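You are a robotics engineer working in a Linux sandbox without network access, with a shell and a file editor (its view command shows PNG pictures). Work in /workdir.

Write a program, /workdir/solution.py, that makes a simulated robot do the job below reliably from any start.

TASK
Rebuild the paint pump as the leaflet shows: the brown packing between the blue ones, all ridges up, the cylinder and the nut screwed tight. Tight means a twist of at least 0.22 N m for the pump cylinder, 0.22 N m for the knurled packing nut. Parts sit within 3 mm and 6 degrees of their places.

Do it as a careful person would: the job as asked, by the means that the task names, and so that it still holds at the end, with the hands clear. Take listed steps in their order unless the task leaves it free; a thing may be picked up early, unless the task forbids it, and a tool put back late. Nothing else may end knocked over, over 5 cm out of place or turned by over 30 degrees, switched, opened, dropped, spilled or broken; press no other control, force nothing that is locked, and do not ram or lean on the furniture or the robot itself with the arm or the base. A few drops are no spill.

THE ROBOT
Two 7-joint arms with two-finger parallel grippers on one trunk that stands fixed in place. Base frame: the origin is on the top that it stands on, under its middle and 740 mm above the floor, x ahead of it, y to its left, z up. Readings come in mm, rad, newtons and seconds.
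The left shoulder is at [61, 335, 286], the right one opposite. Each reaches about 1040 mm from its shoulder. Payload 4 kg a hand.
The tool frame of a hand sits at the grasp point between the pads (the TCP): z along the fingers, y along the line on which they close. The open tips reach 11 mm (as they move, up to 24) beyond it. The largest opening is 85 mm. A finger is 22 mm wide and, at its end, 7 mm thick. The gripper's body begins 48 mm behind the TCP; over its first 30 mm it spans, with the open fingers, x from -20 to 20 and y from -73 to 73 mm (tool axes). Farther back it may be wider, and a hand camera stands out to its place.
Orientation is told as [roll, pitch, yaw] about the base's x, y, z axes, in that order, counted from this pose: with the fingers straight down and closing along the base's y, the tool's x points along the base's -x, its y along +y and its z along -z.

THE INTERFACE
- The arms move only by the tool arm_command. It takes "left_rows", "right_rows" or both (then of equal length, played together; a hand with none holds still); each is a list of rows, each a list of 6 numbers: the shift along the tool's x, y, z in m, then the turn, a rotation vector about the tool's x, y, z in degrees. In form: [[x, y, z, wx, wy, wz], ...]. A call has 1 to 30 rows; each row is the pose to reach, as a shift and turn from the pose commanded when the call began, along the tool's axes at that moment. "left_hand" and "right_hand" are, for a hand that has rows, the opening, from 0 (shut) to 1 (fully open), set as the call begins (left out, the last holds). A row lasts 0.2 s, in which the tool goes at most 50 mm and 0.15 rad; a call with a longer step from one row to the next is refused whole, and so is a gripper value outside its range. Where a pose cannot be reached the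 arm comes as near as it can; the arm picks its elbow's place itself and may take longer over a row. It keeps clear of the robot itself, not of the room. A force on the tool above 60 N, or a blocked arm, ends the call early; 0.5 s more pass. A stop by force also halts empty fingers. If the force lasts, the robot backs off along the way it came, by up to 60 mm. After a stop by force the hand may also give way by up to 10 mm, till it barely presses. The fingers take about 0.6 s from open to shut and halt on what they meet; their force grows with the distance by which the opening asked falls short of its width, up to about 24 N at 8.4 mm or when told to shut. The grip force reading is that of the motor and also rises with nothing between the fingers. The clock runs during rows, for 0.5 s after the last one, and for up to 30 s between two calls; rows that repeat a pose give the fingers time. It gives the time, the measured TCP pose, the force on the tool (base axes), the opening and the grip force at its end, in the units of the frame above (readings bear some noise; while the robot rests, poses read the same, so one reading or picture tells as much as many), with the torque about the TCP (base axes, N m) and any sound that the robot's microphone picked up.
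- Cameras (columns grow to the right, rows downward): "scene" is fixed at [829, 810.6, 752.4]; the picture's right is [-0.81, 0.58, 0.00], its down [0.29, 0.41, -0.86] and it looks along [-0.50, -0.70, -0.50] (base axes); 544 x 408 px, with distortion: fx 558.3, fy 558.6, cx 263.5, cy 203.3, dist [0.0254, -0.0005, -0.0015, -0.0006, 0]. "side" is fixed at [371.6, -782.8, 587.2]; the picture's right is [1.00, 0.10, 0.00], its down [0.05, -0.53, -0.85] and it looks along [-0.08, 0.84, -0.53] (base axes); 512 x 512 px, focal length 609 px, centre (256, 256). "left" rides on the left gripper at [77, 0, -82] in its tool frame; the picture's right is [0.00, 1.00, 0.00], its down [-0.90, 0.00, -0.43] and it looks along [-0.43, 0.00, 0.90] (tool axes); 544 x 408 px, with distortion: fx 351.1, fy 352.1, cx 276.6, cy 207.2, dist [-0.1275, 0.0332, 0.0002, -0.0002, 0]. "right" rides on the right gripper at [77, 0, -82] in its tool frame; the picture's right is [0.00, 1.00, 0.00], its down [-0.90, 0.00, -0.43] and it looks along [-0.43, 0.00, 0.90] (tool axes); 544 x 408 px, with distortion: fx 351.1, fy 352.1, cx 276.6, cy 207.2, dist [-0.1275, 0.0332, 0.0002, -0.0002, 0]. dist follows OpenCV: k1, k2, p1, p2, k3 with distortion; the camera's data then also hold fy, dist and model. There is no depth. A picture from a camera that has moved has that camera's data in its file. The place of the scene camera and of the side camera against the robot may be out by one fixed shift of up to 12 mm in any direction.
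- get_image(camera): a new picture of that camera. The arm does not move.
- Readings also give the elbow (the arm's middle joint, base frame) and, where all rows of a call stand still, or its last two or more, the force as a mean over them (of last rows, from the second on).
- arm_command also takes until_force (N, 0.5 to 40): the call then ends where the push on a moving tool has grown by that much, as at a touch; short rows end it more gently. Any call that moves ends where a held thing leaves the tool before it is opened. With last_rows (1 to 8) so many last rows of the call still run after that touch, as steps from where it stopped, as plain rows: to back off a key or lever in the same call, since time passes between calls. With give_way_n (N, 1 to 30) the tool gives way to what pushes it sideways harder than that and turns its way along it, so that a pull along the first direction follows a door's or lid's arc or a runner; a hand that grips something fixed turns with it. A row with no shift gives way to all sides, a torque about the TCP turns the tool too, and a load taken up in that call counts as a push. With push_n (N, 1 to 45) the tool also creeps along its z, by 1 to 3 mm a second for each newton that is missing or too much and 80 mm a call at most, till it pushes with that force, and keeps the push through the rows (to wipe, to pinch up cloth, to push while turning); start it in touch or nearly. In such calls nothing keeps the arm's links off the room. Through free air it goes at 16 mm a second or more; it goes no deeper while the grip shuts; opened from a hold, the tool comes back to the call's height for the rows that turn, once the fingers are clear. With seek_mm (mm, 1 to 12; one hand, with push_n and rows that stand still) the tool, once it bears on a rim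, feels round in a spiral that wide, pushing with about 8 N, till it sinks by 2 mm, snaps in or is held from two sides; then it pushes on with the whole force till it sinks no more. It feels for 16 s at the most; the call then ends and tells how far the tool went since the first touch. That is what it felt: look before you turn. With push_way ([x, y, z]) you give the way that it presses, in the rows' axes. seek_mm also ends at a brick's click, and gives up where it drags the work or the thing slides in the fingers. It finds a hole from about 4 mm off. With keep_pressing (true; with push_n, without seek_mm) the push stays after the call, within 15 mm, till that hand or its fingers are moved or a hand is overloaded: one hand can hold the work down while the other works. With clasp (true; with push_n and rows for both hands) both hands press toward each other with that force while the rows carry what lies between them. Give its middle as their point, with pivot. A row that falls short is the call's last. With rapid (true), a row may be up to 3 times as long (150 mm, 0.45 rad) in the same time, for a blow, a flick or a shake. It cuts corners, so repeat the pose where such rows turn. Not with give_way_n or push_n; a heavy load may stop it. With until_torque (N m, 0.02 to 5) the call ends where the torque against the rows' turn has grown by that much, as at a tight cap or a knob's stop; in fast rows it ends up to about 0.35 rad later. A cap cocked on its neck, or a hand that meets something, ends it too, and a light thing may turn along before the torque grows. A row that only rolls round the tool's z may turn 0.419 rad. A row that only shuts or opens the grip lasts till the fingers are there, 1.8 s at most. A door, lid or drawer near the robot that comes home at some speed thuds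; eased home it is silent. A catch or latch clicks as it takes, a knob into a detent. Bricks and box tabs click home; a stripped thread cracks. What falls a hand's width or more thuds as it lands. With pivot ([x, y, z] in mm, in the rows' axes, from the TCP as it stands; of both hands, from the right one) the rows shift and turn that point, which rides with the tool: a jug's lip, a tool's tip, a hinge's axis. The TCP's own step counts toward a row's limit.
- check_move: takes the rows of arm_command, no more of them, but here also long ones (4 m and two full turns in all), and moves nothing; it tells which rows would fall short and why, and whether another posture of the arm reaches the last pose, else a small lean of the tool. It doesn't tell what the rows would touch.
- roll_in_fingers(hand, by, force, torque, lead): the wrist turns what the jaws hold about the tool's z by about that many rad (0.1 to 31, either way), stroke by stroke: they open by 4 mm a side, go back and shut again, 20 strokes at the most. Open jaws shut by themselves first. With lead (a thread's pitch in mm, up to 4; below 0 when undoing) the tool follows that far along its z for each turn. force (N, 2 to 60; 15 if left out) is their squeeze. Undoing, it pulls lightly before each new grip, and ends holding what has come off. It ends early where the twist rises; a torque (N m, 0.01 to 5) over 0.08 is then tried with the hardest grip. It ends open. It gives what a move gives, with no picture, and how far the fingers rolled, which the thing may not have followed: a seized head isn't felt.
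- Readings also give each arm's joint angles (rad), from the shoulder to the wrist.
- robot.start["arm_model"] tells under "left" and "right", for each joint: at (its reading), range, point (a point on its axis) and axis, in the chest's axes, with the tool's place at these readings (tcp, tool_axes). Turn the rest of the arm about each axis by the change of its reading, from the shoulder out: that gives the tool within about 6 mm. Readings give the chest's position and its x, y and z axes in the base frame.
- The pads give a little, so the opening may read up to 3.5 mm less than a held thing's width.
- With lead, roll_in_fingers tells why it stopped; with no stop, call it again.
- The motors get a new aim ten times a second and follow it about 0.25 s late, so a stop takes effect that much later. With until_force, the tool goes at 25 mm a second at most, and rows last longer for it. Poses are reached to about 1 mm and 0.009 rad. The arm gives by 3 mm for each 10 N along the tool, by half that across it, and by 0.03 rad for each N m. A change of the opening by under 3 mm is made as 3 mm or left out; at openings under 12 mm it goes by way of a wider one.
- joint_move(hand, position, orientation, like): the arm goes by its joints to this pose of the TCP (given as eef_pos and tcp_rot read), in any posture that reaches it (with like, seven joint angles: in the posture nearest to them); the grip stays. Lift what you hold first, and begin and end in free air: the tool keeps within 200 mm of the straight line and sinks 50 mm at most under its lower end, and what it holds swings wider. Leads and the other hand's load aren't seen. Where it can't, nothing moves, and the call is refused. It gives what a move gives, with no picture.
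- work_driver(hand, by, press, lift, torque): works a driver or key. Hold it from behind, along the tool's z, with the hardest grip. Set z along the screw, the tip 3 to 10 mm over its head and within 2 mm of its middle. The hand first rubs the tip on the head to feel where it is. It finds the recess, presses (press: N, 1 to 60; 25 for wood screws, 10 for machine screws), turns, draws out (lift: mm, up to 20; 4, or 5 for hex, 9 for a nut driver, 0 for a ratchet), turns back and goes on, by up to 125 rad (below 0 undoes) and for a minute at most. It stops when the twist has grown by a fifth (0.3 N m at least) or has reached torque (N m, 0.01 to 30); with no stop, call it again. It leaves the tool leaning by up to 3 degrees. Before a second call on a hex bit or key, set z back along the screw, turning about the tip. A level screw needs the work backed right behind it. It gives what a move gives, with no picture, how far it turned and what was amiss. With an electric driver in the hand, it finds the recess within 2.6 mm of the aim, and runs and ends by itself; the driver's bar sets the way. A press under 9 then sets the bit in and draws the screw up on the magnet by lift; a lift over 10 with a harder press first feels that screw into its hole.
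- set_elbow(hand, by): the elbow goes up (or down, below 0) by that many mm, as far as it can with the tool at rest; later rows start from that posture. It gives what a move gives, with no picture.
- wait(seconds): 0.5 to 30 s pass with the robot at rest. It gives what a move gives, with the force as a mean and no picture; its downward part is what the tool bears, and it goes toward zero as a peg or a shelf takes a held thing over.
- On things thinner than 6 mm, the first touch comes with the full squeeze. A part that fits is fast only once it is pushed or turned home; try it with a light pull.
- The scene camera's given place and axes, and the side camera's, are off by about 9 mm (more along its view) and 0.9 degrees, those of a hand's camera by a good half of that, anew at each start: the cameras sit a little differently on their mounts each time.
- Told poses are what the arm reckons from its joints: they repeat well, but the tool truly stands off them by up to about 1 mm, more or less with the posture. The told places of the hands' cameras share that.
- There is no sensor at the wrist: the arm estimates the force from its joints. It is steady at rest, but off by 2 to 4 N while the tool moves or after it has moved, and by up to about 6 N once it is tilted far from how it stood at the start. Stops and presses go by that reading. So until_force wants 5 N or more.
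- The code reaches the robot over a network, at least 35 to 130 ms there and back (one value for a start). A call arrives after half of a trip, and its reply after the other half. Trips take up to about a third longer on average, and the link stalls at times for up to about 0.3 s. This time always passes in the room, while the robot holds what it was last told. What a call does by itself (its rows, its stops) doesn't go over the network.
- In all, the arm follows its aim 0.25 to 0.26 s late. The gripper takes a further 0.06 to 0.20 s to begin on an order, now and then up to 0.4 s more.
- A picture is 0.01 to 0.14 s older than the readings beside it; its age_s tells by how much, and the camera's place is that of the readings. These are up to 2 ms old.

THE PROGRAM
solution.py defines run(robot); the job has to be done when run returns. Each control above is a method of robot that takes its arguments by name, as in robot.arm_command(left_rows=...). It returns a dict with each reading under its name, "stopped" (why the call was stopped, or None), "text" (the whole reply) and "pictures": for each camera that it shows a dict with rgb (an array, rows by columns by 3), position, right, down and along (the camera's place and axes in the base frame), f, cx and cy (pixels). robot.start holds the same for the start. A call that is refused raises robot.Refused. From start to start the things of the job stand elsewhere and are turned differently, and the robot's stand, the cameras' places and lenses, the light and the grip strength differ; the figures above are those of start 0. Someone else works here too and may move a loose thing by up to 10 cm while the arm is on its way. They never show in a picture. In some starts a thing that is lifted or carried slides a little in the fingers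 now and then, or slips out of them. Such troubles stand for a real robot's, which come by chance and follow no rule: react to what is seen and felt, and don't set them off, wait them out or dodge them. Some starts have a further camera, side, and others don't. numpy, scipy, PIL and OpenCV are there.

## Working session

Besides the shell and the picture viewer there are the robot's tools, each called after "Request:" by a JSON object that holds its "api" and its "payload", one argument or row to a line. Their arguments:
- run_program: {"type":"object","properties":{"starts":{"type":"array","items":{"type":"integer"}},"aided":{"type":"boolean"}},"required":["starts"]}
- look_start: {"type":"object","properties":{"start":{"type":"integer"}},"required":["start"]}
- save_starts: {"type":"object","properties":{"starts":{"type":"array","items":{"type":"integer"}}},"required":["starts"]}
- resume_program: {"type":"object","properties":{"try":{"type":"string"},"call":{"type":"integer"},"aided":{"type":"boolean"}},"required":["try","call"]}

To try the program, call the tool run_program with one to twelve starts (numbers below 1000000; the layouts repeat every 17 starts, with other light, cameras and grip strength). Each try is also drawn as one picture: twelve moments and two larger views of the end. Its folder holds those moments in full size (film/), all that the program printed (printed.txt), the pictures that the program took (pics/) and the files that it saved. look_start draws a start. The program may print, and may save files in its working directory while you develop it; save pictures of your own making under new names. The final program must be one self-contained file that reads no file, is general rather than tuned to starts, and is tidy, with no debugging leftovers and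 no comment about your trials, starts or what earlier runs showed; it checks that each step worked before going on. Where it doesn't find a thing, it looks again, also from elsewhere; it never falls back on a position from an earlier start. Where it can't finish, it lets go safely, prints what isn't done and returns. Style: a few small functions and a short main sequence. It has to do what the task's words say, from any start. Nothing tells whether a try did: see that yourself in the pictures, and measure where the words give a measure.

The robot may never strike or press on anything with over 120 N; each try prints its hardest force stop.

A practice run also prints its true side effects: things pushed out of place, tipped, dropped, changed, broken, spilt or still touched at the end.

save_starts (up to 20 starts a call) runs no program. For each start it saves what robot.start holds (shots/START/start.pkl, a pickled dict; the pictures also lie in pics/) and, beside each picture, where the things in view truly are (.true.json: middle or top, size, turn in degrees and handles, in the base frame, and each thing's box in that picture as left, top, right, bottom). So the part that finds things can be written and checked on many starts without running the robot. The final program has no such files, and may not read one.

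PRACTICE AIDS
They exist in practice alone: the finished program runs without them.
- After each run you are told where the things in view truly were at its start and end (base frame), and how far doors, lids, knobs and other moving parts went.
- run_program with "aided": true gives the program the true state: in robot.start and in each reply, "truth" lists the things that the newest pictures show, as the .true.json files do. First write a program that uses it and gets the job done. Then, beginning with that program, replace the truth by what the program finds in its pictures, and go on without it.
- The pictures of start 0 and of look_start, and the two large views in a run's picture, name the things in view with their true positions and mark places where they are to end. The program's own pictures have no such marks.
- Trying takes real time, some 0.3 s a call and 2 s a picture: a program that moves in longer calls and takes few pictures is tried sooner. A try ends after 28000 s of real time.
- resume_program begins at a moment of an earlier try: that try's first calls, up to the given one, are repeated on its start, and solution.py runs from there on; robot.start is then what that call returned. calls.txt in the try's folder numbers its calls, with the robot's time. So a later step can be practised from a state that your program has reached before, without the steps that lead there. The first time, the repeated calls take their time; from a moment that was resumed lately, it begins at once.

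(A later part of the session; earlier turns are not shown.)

View /tmp/m.png

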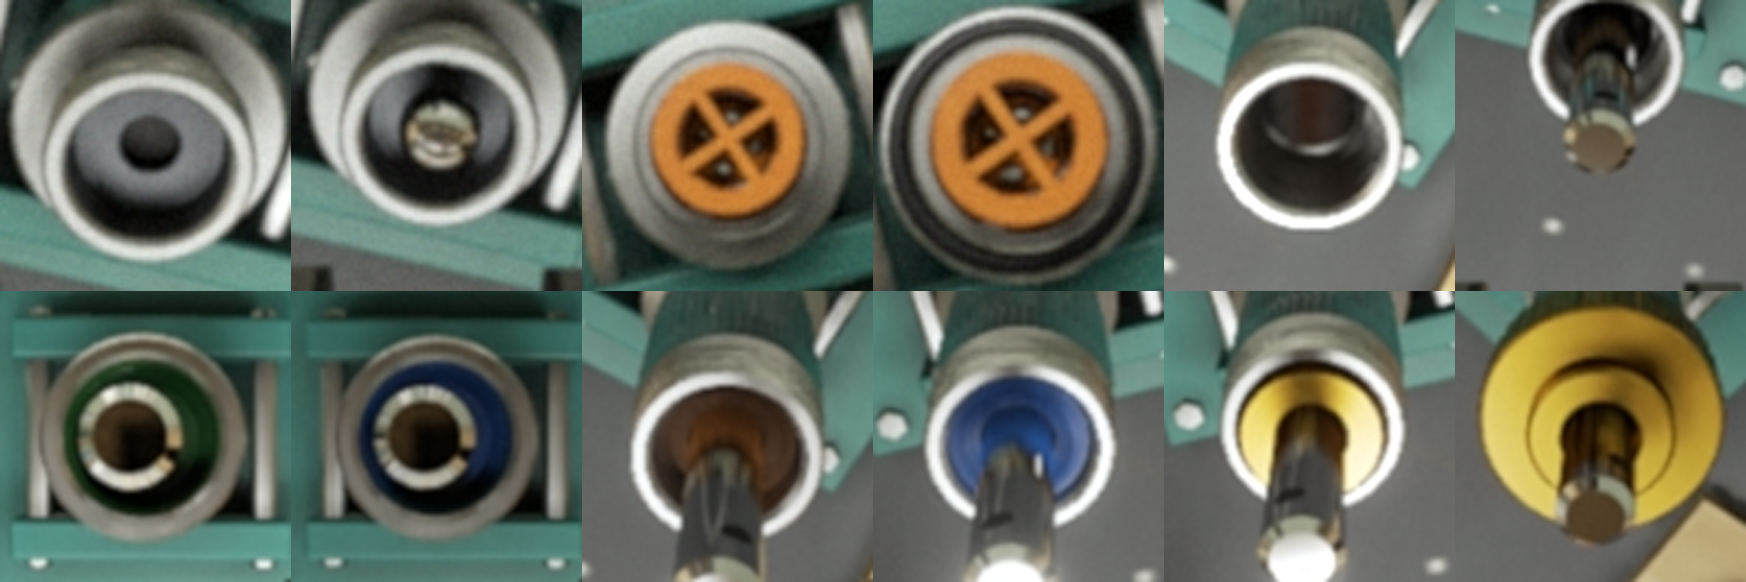

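```bash
cd /workdir && ls dev dev/src && wc -l dev/src/*.py && cat mk.sh && cat dev/src/a_head.py dev/src/b_vision.py
```

```text
dev:
cam.py
dv.py
ed.py
kin.py
lay.py
lib0.py
log.py
m1.py
m2.py
m3.py
m4.py
m5.py
m6.py
m7.py
meas.py
old
plan0.py
src
tplan.py
tr.py
view.py

dev/src:
a_head.py
b_vision.py
c_arm.py
d_plan.py
e_parts.py
f_cell.py
g_survey.py
h_job.py
   69 dev/src/a_head.py
  214 dev/src/b_vision.py
   96 dev/src/c_arm.py
  110 dev/src/d_plan.py
   38 dev/src/e_parts.py
  153 dev/src/f_cell.py
  191 dev/src/g_survey.py
  181 dev/src/h_job.py
 1052 total
#!/bin/bash
# ./mk.sh [dev]  : build solution.py from the sources (+ stdin); dev adds the logging wrapper
cd /workdir; cat dev/src/[a-h]_*.py - > /tmp/sol.py
if [ "$1" = dev ]; then cat /tmp/sol.py dev/log.py > solution.py; else grep -v '^ *note(' /tmp/sol.py > solution.py; fi
python3 -c "import ast;ast.parse(open('solution.py').read())"
"""Rebuild the paint pump in the leaflet's order. Lengths are in mm, angles in rad."""
from collections import namedtuple
from contextlib import suppress
from functools import cached_property
from itertools import islice, product

import cv2
import numpy as np
from scipy.optimize import least_squares
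from scipy.spatial.transform import Rotation

AHEAD, LEFT, UP = np.eye(3)
DOWN = np.diag([-1.0, 1.0, -1.0])  # the tool's axes at roll = pitch = yaw = 0


class Trouble(Exception):
    """A step that could not be done."""


class NoWay(Trouble):
    """An arm can't get to a place."""


class Lost(Trouble):
    """A part is not where it was taken to be."""


def turned(vector):
    return Rotation.from_rotvec(vector).as_matrix()


def spin(axis, angle):
    return turned(np.multiply.outer(angle, axis))


def wrap(angle):
    return (angle + np.pi) % (2 * np.pi) - np.pi


def length(v):
    return np.linalg.norm(v, axis=-1)


def unit(v):
    return v / length(v)[..., None]


def circle(n):
    """n angles all round."""
    return np.linspace(0, 2 * np.pi, int(n), endpoint=False)


def toward(angle):
    """The level unit vector with this bearing."""
    return np.stack([np.cos(angle), np.sin(angle), 0 * angle], axis=-1)


def at(place, z):
    """The point at height z over a place."""
    return np.array([place[0], place[1], z], float)


def apart(a, b):
    """Distance in plan."""
    return float(np.hypot(a[0] - b[0], a[1] - b[1]))


def bearing(v):
    return float(np.arctan2(v[1], v[0]))

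# ---------------------------------------------------------------- seeing round things

class Shape:
    """A solid of revolution: its half section as (radius, height) corners, the corners that
    show as edges (the clearest first), and the upright walls whose flanks show."""

    def __init__(self, section, edges, walls=()):
        self.section = np.array(section, float)
        self.edges, self.walls = self.section[list(edges)], walls
        self.radius, self.height = self.section.max(axis=0)
        solid = np.zeros((1500, 300), np.uint8)
        cv2.fillPoly(solid, [np.round((self.section + [0, 10]) * 10).astype(np.int32)], 1)
        self.solid = cv2.erode(solid, np.ones((3, 3), np.uint8))

    def outline(self, eye):
        """Points and tangents of the edges that can be seen from eye, in the shape's frame."""
        points, tangents = [], []
        for r, z in self.edges:
            out = toward(circle(24 + 2.5 * r))
            points.append(r * out + z * UP)
            tangents.append(np.cross(UP, out))
        for r, low, high in self.walls:
            if np.hypot(*eye[:2]) > 1.5 * r:
                z = np.arange(low, high, 1.5)
                for a in bearing(eye) + np.arccos(r / np.hypot(*eye[:2])) * np.array([-1, 1]):
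                    points.append(np.c_[r * np.cos(a) + 0 * z, r * np.sin(a) + 0 * z, z])
                    tangents.append(np.tile(UP, (len(z), 1)))
        points, tangents = np.vstack(points), np.vstack(tangents)
        steps = np.r_[np.arange(0.4, 5, 0.4), np.arange(5, 110, 1.5)]
        ray = points[:, None] + unit(eye - points)[:, None] * steps[:, None]
        row = np.clip(np.round((ray[..., 2] + 10) * 10), 0, 1499).astype(int)
        column = np.clip(np.round(np.hypot(ray[..., 0], ray[..., 1]) * 10), 0, 299).astype(int)
        seen = ~self.solid[row, column].any(axis=1)
        return points[seen], tangents[seen]


class Torus(Shape):
    def __init__(self, radius, height):
        self.radius, self.height, self.edges = radius, height, np.array([[radius, height / 2]])

    def outline(self, eye):
        out = toward(circle(80))
        middle = out * (self.radius - self.height / 2) + self.height / 2 * UP
        across = unit(np.cross(np.cross(UP, out), eye - middle)) * self.height / 2
        return middle + across, np.cross(UP, out)


class MirrorBall(Shape):
    """What shows of a polished ball is the mirrored rim of what it rests on."""

    def __init__(self, radius):
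        self.radius, self.height, self.edges = radius, 2 * radius, np.array([[0.8 * radius, 1.2 * radius]])

    def outline(self, eye):
        points = self.radius * (UP + unit(unit(eye - self.radius * UP) + unit(toward(circle(48)) - 0.27 * UP)))
        return points, unit(np.roll(points, -1, axis=0) - np.roll(points, 1, axis=0))


class View:
    """A picture and the pose of its camera, corrected by the error of the camera's mount."""

    def __init__(self, picture, mount=np.zeros(6)):
        self.rgb = picture["rgb"]
        self.size = np.array(self.rgb.shape[1::-1])
        self.focal = np.array([picture["f"], picture.get("fy", picture["f"])])
        self.middle = np.array([picture["cx"], picture["cy"]])
        self.dist = np.array(picture.get("dist", np.zeros(5)), float)
        self.told = (np.array(picture["position"], float),
                     np.array([picture[k] for k in ("right", "down", "along")], float).T)
        self.free = np.ones(self.rgb.shape[:2], np.uint8)
        self.remount(mount)

    def remount(self, mount):
        position, axes = self.told
        self.eye, self.axes = position + axes @ mount[:3], axes @ turned(mount[3:])

    def project(self, points):
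        local = (np.asarray(points, float) - self.eye) @ self.axes
        depth = np.maximum(local[..., 2], 1.0)
        x, y = np.clip(local[..., 0] / depth, -2, 2), np.clip(local[..., 1] / depth, -2, 2)
        k1, k2, p1, p2, k3 = self.dist
        r = x * x + y * y
        gain = 1 + r * (k1 + r * (k2 + r * k3))
        bent = np.stack([x * gain + 2 * p1 * x * y + p2 * (r + 2 * x * x),
                         y * gain + p1 * (r + 2 * y * y) + 2 * p2 * x * y], axis=-1)
        return bent * self.focal + self.middle

    def on_level(self, pixel, z):
        """Where the ray through a pixel meets the height z."""
        flat = ((np.asarray(pixel, float) - self.middle) / self.focal).reshape(1, 1, 2)
        ray = self.axes @ np.append(cv2.undistortPoints(flat, np.eye(3), self.dist).ravel(), 1)
        return self.eye + ray * (z - self.eye[2]) / ray[2]

    def shows(self, pixels):
        inside = ((pixels > 2) & (pixels < self.size - 3)).all(axis=-1)
        u, v = np.moveaxis(np.clip(np.round(pixels), 0, self.size - 1).astype(int), -1, 0)
        return inside & (self.free[v, u] > 0)

    def colours(self, points):
        """The colours at some points; NaN where they don't show."""
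        pixels = self.project(points)
        u, v = np.moveaxis(np.clip(np.round(pixels), 0, self.size - 1).astype(int), -1, 0)
        return np.where(self.shows(pixels)[..., None], self.blurred[v, u], np.nan)

    def scale(self, point):
        """Pixels to the millimetre at a point."""
        return self.focal[0] / np.linalg.norm(point - self.eye)

    @cached_property
    def blurred(self):
        return cv2.GaussianBlur(self.rgb.astype(np.float32), (0, 0), 0.8) + 5

    @cached_property
    def smooth(self):
        return np.sqrt(self.blurred + 5) * (20 / np.sqrt(np.percentile(self.blurred, 70) / 135))

    @cached_property
    def edge_maps(self):
        """For twelve directions, how clearly an edge with that normal runs through each pixel."""
        gx = cv2.Sobel(self.smooth, -1, 1, 0, scale=0.125)
        gy = cv2.Sobel(self.smooth, -1, 0, 1, scale=0.125)
        xx, xy, yy = (gx * gx).sum(2), (gx * gy).sum(2), (gy * gy).sum(2)
        total = xx + yy + 1e-3
        maps = []
        for a in np.arange(12) * np.pi / 12:
            share = (xx * np.cos(a) ** 2 + xy * np.sin(2 * a) + yy * np.sin(a) ** 2) / total
            maps.append((share ** 4 * total / (total + 16) * self.free).astype(np.float32))
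        return maps

    def trace(self, shape, foot, axes=np.eye(3)):
        """A shape's outline as it would show: its points, their pixels and normals there."""
        points, tangents = shape.outline((self.eye - foot) @ axes)
        world = foot + points @ axes.T
        pixels = self.project(world)
        along = unit(self.project(world + 0.1 * tangents @ axes.T) - pixels + 1e-9)
        return points, pixels, np.c_[along[:, 1], -along[:, 0]]

    def match(self, shape, foot, reach, axes=np.eye(3)):
        """Slide a shape's outline over the picture by up to reach; gives the best score and shift."""
        _, pixels, normals = self.trace(shape, foot, axes)
        n = int(np.ceil(reach * self.scale(foot + shape.height * UP)))
        bins = np.round(np.arctan2(normals[:, 1], normals[:, 0]) * 12 / np.pi).astype(int) % 12
        votes, count = np.zeros((2, 2 * n + 1, 2 * n + 1), np.float32)
        for pixel, k in zip(np.round(pixels).astype(int), bins):
            (u0, v0), (u1, v1) = np.clip(pixel - n, 0, self.size), np.clip(pixel + n + 1, 0, self.size)
            window = np.s_[v0 - pixel[1] + n:v1 - pixel[1] + n, u0 - pixel[0] + n:u1 - pixel[0] + n]
            if u1 > u0 and v1 > v0:
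                votes[window] += self.edge_maps[k][v0:v1, u0:u1]
                count[window] += self.free[v0:v1, u0:u1]
        score = votes / np.maximum(count, 0.7 * len(pixels) + 1)
        v, u = np.unravel_index(score.argmax(), score.shape)
        return float(score[v, u]), np.array([u - n, v - n], float)

    def edges_near(self, shape, foot, axes, width):
        """The edges within width pixels of a shape's outline: its points, their pixels and normals."""
        points, pixels, normals = self.trace(shape, foot, axes)
        steps = np.arange(-width - 0.75, width + 0.76, 0.25)
        line = (pixels[:, None] + normals[:, None] * steps[:, None]).astype(np.float32)
        colour = cv2.remap(self.smooth, line[..., 0], line[..., 1], cv2.INTER_CUBIC)
        slope = np.linalg.norm(colour[:, 6:] - colour[:, :-6], axis=2)
        peak = slope.argmax(axis=1)
        good = (peak > 0) & (peak < slope.shape[1] - 1) & (slope.max(axis=1) > 5) & self.shows(pixels)
        found = pixels + normals * steps[peak + 3, None]
        return points[good], found[good], normals[good]

    def misfit(self, edges, foot, axes=np.eye(3)):
        points, pixels, normals = edges
        return ((self.project(foot + points @ axes.T) - pixels) * normals).sum(axis=1)


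Fix = namedtuple("Fix", "foot axes score")


def refine(views, shape, foot, rise=0.0, lean=0.0, axes=np.eye(3)):
    """Fit a shape to the edges round it. rise and lean tell how unsure its height and tilt are."""
    def pose(x):
        return foot + x[:3], turned([x[3], x[4], 0]) @ axes

    def residuals(x):
        return np.concatenate([v.misfit(e, *pose(x)) for v, e in zip(views, edges)] + [x / doubt])

    doubt = np.array([20, 20, rise + 1e-3, lean + 1e-5, lean + 1e-5])
    x = np.zeros(5)
    for width in (2.5, 1.5, 1.5):
        edges = [v.edges_near(shape, *pose(x), width) for v in views]
        x = least_squares(residuals, x, loss="soft_l1", f_scale=0.3, x_scale=doubt, max_nfev=12).x
    return Fix(*pose(x), np.mean([v.match(shape, pose(x)[0], 0, pose(x)[1])[0] for v in views]))


def locate(view, shape, foot, reach, rise=0.0, lean=0.0, axes=np.eye(3)):
    """Find a shape within reach of a guess for its foot."""
    best = None
    for dz in np.linspace(-rise, rise, 2 * int(rise / 4) + 1) if rise >= 4 else [0.0]:
        guess = foot + dz * UP
        for span in (reach, min(reach, 3)):
            score, shift = view.match(shape, guess, span, axes)
            edge = guess + axes[:, 2] * shape.edges[:, 1].mean()
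            guess = guess + view.on_level(view.project(edge) + shift, edge[2]) - edge
        if best is None or score > best[0]:
            best = score, guess
    return refine([view], shape, best[1], rise, lean, axes)


def solve_mount(views, edges, mount, foot):
    """Fit the camera's mount and the place of a thing on the bench to its edges in several views."""
    def residuals(x):
        for view in views:
            view.remount(x[:6])
        return np.concatenate([v.misfit(e, at(x[6:], 0)) for v, e in zip(views, edges)] + [x[:6] / doubt[:6]])

    doubt = np.array([6, 6, 10, 0.01, 0.01, 0.01, 10, 10])
    x = least_squares(residuals, np.r_[mount, foot[:2]], loss="soft_l1", f_scale=0.3, x_scale=doubt, max_nfev=25).x
    return x[:6], at(x[6:], 0), float(np.median(np.abs(residuals(x))))
```

```bash
cd /workdir && cat dev/src/c_arm.py dev/src/d_plan.py dev/src/e_parts.py
```

```text
# ---------------------------------------------------------------- the arms' geometry

UPPER_ARM, FOREARM, HAND = 420.8, 314.4, 309.5
JOINT_LIMITS = np.array([3.054, 2.199, 3.054, 2.53, 3.054, 2.042, 3.054])
JOINT_EASE = np.array([2.5, 1.7, 2.4, 2.4, 2.2, 1.7, 1.5])  # beyond these the elbow is apt to swing
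SHOULDER = {"left": np.array([60.0, 330, 286]), "right": np.array([60.0, -330, 286])}
SENSE = {"left": np.array([-1.0, 1, 1, 1, 1, 1, 1]), "right": np.array([1.0, 1, -1, 1, -1, 1, -1])}
SWIVELS = np.linspace(-0.9, 0.9, 13)
CAMERA = np.array([77.0, 0, -82])
CAMERA_TILT = 0.4456
CAMERA_AXES = spin(LEFT, -CAMERA_TILT) @ spin(UP, np.pi / 2)  # right, down and along, in the tool's frame


def tip_reach(width):
    """How far the fingertips stand beyond the TCP at an opening."""
    return np.sqrt(57.15 ** 2 - (width / 2 - 5.3) ** 2) - 33.05


def hand_axes(side, lean=0.0):
    """Fingers down, the camera toward the bearing side, the hand's top leaning that way by lean."""
    return spin(UP, side - np.pi) @ spin(LEFT, -lean) @ DOWN


def hand_boxes(width):
    """The fingers, the gripper and its camera: lowest and highest corners in the tool's frame."""
    y = width / 2
    return np.array([[[-11, -y - 9, -15], [11, y + 9, 24]], [[-20, -y - 34, -80], [20, y + 34, -15]],
                     [[-30, -45, -95], [30, 45, -78]], [[-38, -38, -145], [38, 38, -90]],
                     [[30, -18, -125], [98, 18, -76]], [[-56, -22, -122], [-30, 22, -80]],
                     [[0, -46, -170], [78, 46, -138]]])


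def skeleton(hand, joints):
    """Elbow, wrist, TCP and tool axes of postures."""
    a = (joints * SENSE[hand]).T
    upper = spin(UP, a[0]) @ spin(LEFT, a[1])
    fore = upper @ spin(UP, a[2]) @ spin(LEFT, a[3])
    axes = fore @ spin(UP, a[4]) @ spin(LEFT, a[5]) @ spin(UP, a[6] + np.pi)
    elbow = SHOULDER[hand] + UPPER_ARM * upper[..., 2]
    wrist = elbow + FOREARM * fore[..., 2]
    return elbow, wrist, wrist + HAND * axes[..., 2], axes


def postures(hand, tcp, axes):
    """The joint angles for a pose, by the elbow's swivel and by the eight ways to bend the arm."""
    reach = tcp - HAND * axes[:, 2] - SHOULDER[hand]
    span, line = length(reach), unit(reach)
    over = unit(UP - line[2] * line)
    along = (UPPER_ARM ** 2 - FOREARM ** 2 + span ** 2) / (2 * span)
    upper = along * line + np.sqrt(UPPER_ARM ** 2 - along ** 2) * (
        np.outer(np.cos(SWIVELS), over) + np.outer(np.sin(SWIVELS), np.cross(line, over)))
    frame, angles = np.tile(np.eye(3), (len(SWIVELS), 1, 1)), []
    for link in (upper, reach - upper, axes[:, 2], -axes[:, 0]):
        x, y, z = (link[..., None] * frame).sum(axis=1).T
        angles += [np.arctan2(y, x), np.arctan2(np.hypot(x, y), z)]
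        frame = frame @ spin(UP, angles[-2]) @ spin(LEFT, angles[-1])
    flips = np.array(list(product((0, 1), repeat=3))) @ np.eye(7)[1::2]
    shifts = np.pi * (np.roll(flips, 1, axis=1) + np.roll(flips, -1, axis=1))
    return wrap(np.array(angles[:7]).T[:, None] * (1 - 2 * flips) + shifts) * SENSE[hand]


def beads(a, b, radius):
    """Spheres (x, y, z, radius) that fill a rod from a to b."""
    n = int(length(np.subtract(b, a)) / (0.8 * radius)) + 2
    return np.c_[np.linspace(a, b, n), np.full(n, radius)]


def arm_beads(hand, joints):
    elbow, wrist, tcp, axes = skeleton(hand, joints)
    return np.vstack([beads(SHOULDER[hand], elbow, 56), beads(elbow, wrist, 54), beads(wrist, tcp - 170 * axes[:, 2], 50),
                      beads(tcp - 170 * axes[:, 2], tcp - 40 * axes[:, 2], 75), beads(tcp, tcp + axes @ CAMERA, 45)])


# The mast with a fence behind it, so that the arms pass in front; its foot; the arms' own feet.
TRUNK = np.vstack([beads([-6, 0, 100], [-110, 0, 1000], 23), beads([-85, 0, 80], [-85, 0, 90], 40),
                   *(beads([x, 0, 300], [x - 60, 0, 800], 40) for x in (-120, -260)),
                   *(beads([66, y, 98], [-60, y, 84], 10) for y in (-17, 0, 17)),
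                   *(beads(at(p, 22), at(0.6 * p, 62), 23) for p in 31 * toward(circle(9))),
                   *(beads(at(p, 0), p, 52) for p in SHOULDER.values())])


def rod_gap(a, b, radius, spheres):
    """The least distances from rods to a set of spheres."""
    offset, along = spheres[:, :3] - a[:, None], (b - a)[:, None]
    share = np.clip((offset * along).sum(axis=2) / (1e-6 + (along * along).sum(axis=2)), 0, 1)
    return (length(offset - share[..., None] * along) - spheres[:, 3]).min(axis=1) - radius


def hand_gap(tcp, axes, width, spheres):
    """The least distances from the hand, in several poses, to a set of spheres."""
    near = spheres[(length(spheres[:, :3] - tcp[:, None]) - spheres[:, 3]).min(axis=0) < 230]
    local, boxes = ((near[:, :3] - tcp[:, None]) @ axes)[:, :, None], hand_boxes(width)
    outside = np.maximum(np.maximum(boxes[:, 0] - local, local - boxes[:, 1]), 0)
    return (length(outside) - near[:, 3:]).min(axis=(1, 2), initial=60)


# ---------------------------------------------------------------- keeping clear

Load = namedtuple("Load", "low high radius width")  # a held thing, as a rod in the tool's frame
Stance = namedtuple("Stance", "cost tcp axes joints")
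NO_LOAD = Load(np.zeros(3), np.zeros(3), 0.0, 0.0)
NO_STANCE = Stance(np.inf, None, None, None)
SIDES = circle(24)


def ranked(stances):
    return sorted((stance for stance in stances if stance.cost < np.inf), key=lambda stance: stance.cost)


class Space:
    """Where an arm may go: clear of a set of spheres, and of the wall and its shelf behind the vise."""

    def __init__(self, hand, spheres, vise, back, width, load=NO_LOAD):
        self.hand, self.spheres, self.vise, self.back = hand, spheres, vise, back
        self.width, self.load = width, load

    def wall_gap(self, points, radius):
        room = 490 - (points - self.vise) @ self.back
        return np.minimum(room, 0.53 * room + 0.85 * (634 - points[:, 2])) - radius

    def arm_gaps(self, elbow, wrist):
        shoulder = SHOULDER[self.hand]
        return np.c_[rod_gap(shoulder + 0.4 * (elbow - shoulder), elbow, 58, self.spheres),
                     rod_gap(elbow, wrist, 56, self.spheres), self.wall_gap(elbow, 60)]

    def hand_gaps(self, tcp, axes):
        wrist, flange = tcp - HAND * axes[..., 2], tcp - 170 * axes[..., 2]
        low, high, radius, _ = self.load
        wall = [self.wall_gap(wrist, 55), self.wall_gap(tcp - 50 * axes[..., 2], 75), self.wall_gap(tcp + axes @ CAMERA, 30)]
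        return np.c_[rod_gap(wrist, flange, 50, self.spheres), hand_gap(tcp, axes, self.width, self.spheres),
                     rod_gap(tcp + axes @ low, tcp + axes @ high, radius, self.spheres), np.min(wall, axis=0)]

    def stance(self, poses, now):
        """The easiest posture for the first of some poses, from which the others can be reached."""
        def crowding(gaps):
            return np.where(gaps < 3, np.inf, (np.maximum(30 - gaps, 0) / 10) ** 2).sum(axis=-1)

        tcp, axes = (np.array(column) for column in zip(*poses))
        spans = length(tcp - HAND * axes[..., 2] - SHOULDER[self.hand])
        if spans.min() < 258 or spans.max() > 722:
            return NO_STANCE
        cost = crowding(self.hand_gaps(tcp, axes).min(axis=0)) + (max(spans.max() - 690, 0) / 20) ** 2
        if cost == np.inf:
            return NO_STANCE
        first, last = postures(self.hand, *poses[0]), postures(self.hand, *poses[-1])
        gaps = [self.arm_gaps(*skeleton(self.hand, joints[:, 0])[:2]) for joints in (first, last)]
        cost = cost + crowding(np.minimum(*gaps)) + SWIVELS ** 2
        nearest = np.abs(wrap(first[:, :, None] - last[:, None])).sum(axis=3).argmin(axis=2)
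        last = first + wrap(np.take_along_axis(last, nearest[..., None], 1) - first)
        bent = np.maximum(np.abs(first), np.abs(last))
        strain = np.where(bent > JOINT_LIMITS - 0.05, np.inf, 3 * np.maximum(bent - JOINT_EASE, 0) ** 2)
        cost = cost[:, None] + strain.sum(axis=2) + 0.25 * np.abs(first - now).sum(axis=2)
        cost[(first * now < 0)[..., [3, 5]].any(axis=2) | (np.abs(first - now)[..., [0, 2, 4]] > 3).any(axis=2)] = np.inf
        if self.wall_gap(SHOULDER[self.hand][None] + UPPER_ARM * UP, 60) < 20:  # no headroom to swing the elbow over
            cost[first[..., 1] * now[1] < 0] = np.inf
        best = np.unravel_index(cost.argmin(), cost.shape)
        return Stance(cost[best], *poses[0], first[best])

    def gaps(self, joints):
        """How far each piece of the arm stays from things on its way, and the hand from the boards."""
        elbow, wrist, tcp, axes = skeleton(self.hand, joints)
        height = np.minimum(tcp[:, 2] - 70, (tcp + axes @ self.load.low)[:, 2] - self.load.radius - 35)
        return np.c_[self.hand_gaps(tcp, axes), self.arm_gaps(elbow, wrist), height]

    def free(self, start, end):
        """Whether the way by the joints from one posture to another is clear; its ends may be close to things."""
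        share = np.linspace(0, 1, int(np.abs(end - start).max() / 0.05) + 3)[:, None]
        way = start + share * (end - start)
        _, _, tcp, axes = skeleton(self.hand, way)
        stray = length(np.cross(tcp - tcp[0], unit(tcp[-1] - tcp[0] + 1e-6)))
        if stray.max() > 170 or tcp[:, 2].min() < tcp[[0, -1], 2].min() - 35 or axes[:, 2, 2].max() > -np.cos(0.65):
            return False
        gaps = self.gaps(way)
        return (gaps > (1 - share) * np.minimum(gaps[0], 25) + share * np.minimum(gaps[-1], 25) - 7).all()

    def routes(self, start, goal):
        """Clear ways from one posture to another, as lists of postures; the shortest come first."""
        if self.free(start, goal):
            yield [goal]
        chance, n = np.random.default_rng(0), 2500
        share = np.clip(chance.uniform(-0.3, 1.3, (n, 1)), 0, 1)
        stops = start + share * (goal - start) + chance.normal(0, 1, (n, 7)) * chance.uniform(0.05, 0.5, (n, 1))
        stops[:, 6] += chance.normal(0, 0.5, n)
        stops = stops[(np.abs(stops) < JOINT_LIMITS - 0.1).all(axis=1) & (np.abs(stops[:, [3, 5]]) > 0.45).all(axis=1)]
        stops = stops[skeleton(self.hand, stops)[3][:, 2, 2] < -np.cos(0.45)]
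        gaps = self.gaps(np.vstack([start, goal, stops]))
        nodes = np.vstack([start, goal, stops[(gaps[2:] > np.minimum(gaps[:2].min(axis=0) + 15, 25)).all(axis=1)]])
        change = np.abs(nodes[:, None] - nodes)
        costs = (0.5 + change.max(axis=2) + 0.3 * change.sum(axis=2)) * (1 - np.eye(len(nodes)))
        ways, spent, offers = {0: []}, np.zeros(len(nodes)), np.full_like(costs, np.inf)
        offers[0, 2:] = costs[0, 2:] + 2 * costs[2:, 1]
        for _ in range(600):
            a, b = np.unravel_index(offers.argmin(), offers.shape)
            if offers[a, b] == np.inf:
                return
            offers[a, b] = np.inf
            if not self.free(nodes[a], nodes[b]):
                continue
            if b == 1:
                yield ways[a] + [goal]
            else:
                ways[b], spent[b] = ways[a] + [nodes[b]], spent[a] + costs[a, b]
                offers[b] = spent[b] + costs[b] + 2 * costs[:, 1]
                offers[:, list(ways)] = np.inf


# ---------------------------------------------------------------- the parts

def ring(inner, height, edges=(2, 1, 3)):
    return Shape([(inner, 0), (13.87, 0), (13.87, height), (inner, height)], edges)


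HOUSING = Shape([(6.25, 10), (25.7, 10), (25.7, 37.3), (18, 38), (17.9, 54.2), (14.7, 53.3), (14.6, 38.5), (6.25, 38.5)],
                [4, 2, 5, 7])
CAGE = Shape([(9.15, 0), (13.85, 0), (13.85, 23), (9.15, 23), (0, 22.9), (0, 20), (9.15, 20)], [2, 1, 3], [(13.85, 1, 22)])
BARREL = Shape([(20, 0), (24.6, 0), (24.6, 15), (19.5, 20.5), (19.6, 84), (17.9, 86), (17.9, 104), (15.3, 104),
                (14.5, 103), (14.5, 80), (11, 78), (11, 20), (20, 20)], [6, 2, 3, 4])
PISTON = Shape([(0, 0), (10, 0), (10, 16), (6.8, 16), (6.8, 119.7), (5, 122), (0, 122)], [4, 5], [(6.8, 90, 118)])
CAP = Shape([(20, 0), (25, 0), (25, 18), (15, 19), (15, 26), (8.2, 26), (8.2, 16), (20, 16)], [2, 1, 4, 5])

# width: between the fingers; grip: the fingertips' height over the part's foot; tint: log red/green and green/blue;
# then the foot's height where it is laid out, first meets the pump, is past all that could catch it,
# is let go, and belongs.
Part = namedtuple("Part", "name shape width grip tint laid rim past let_go home")
STEEL, COBALT, GOLD = (0.06, 0.12), (-0.35, -0.42), (0.27, 1.0)
SEAT = Part("valve seat", ring(5.3, 5.7, (2, 1)), 27.5, 2.5, STEEL, 19, 54, 52.8, 50, 38)
BALL = Part("valve ball", MirrorBall(8), 16, 4.5, STEEL, 18, 54, 53, 51, 41)
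GUIDE = Part("ball guide", CAGE, 27.5, 14, (0.5, 0.9), 9, 57, 48, 44, 44)
SEAL = Part("black seal", Torus(23.6, 4), 47, 0, STEEL, 19, 67, 43, 39, 38)
CYLINDER = Part("pump cylinder", BARREL, 39, 68, STEEL, 0, 67, 52.5, 47, 42)
ROD = Part("piston rod", PISTON, 13.6, 95, STEEL, 9, 146, 77, 72, 72)
GREEN = Part("green gland", ring(7.4, 4), 27.5, -2, (-0.5, 0.58), 19, 194, 185, 153, 124.5)
BLUE = Part("lower blue packing", ring(7.4, 3.6), 27.5, -2, COBALT, 19, 194, 185, 153, 129)
BROWN = Part("brown packing", ring(7.4, 3.6), 27.5, -2, (0.44, 0.52), 19, 194, 185, 153, 133.5)
TOP_BLUE = Part("upper blue packing", ring(7.4, 3.6), 27.5, -2, COBALT, 19, 194, 185, 153, 138)
BRASS = Part("brass gland", ring(7.4, 7), 27.5, -1, GOLD, 19, 194, 185, 153, 142.5)
NUT = Part("packing nut", CAP, 50, 7, GOLD, 0, 194, 147, 140, 137)
PARTS = [SEAT, BALL, GUIDE, SEAL, CYLINDER, ROD, GREEN, BLUE, BROWN, TOP_BLUE, BRASS, NUT]

# The pegs and sockets of the two boards.
BOARDS = [{SEAT: (70, 0), BALL: (0, 0), GUIDE: (-70, 0), SEAL: (45, 68), ROD: (-45, 70)},
          {GREEN: (65, 0), BLUE: (-65, 70), BROWN: (0, 0), TOP_BLUE: (0, 70), BRASS: (65, 70)}]
```

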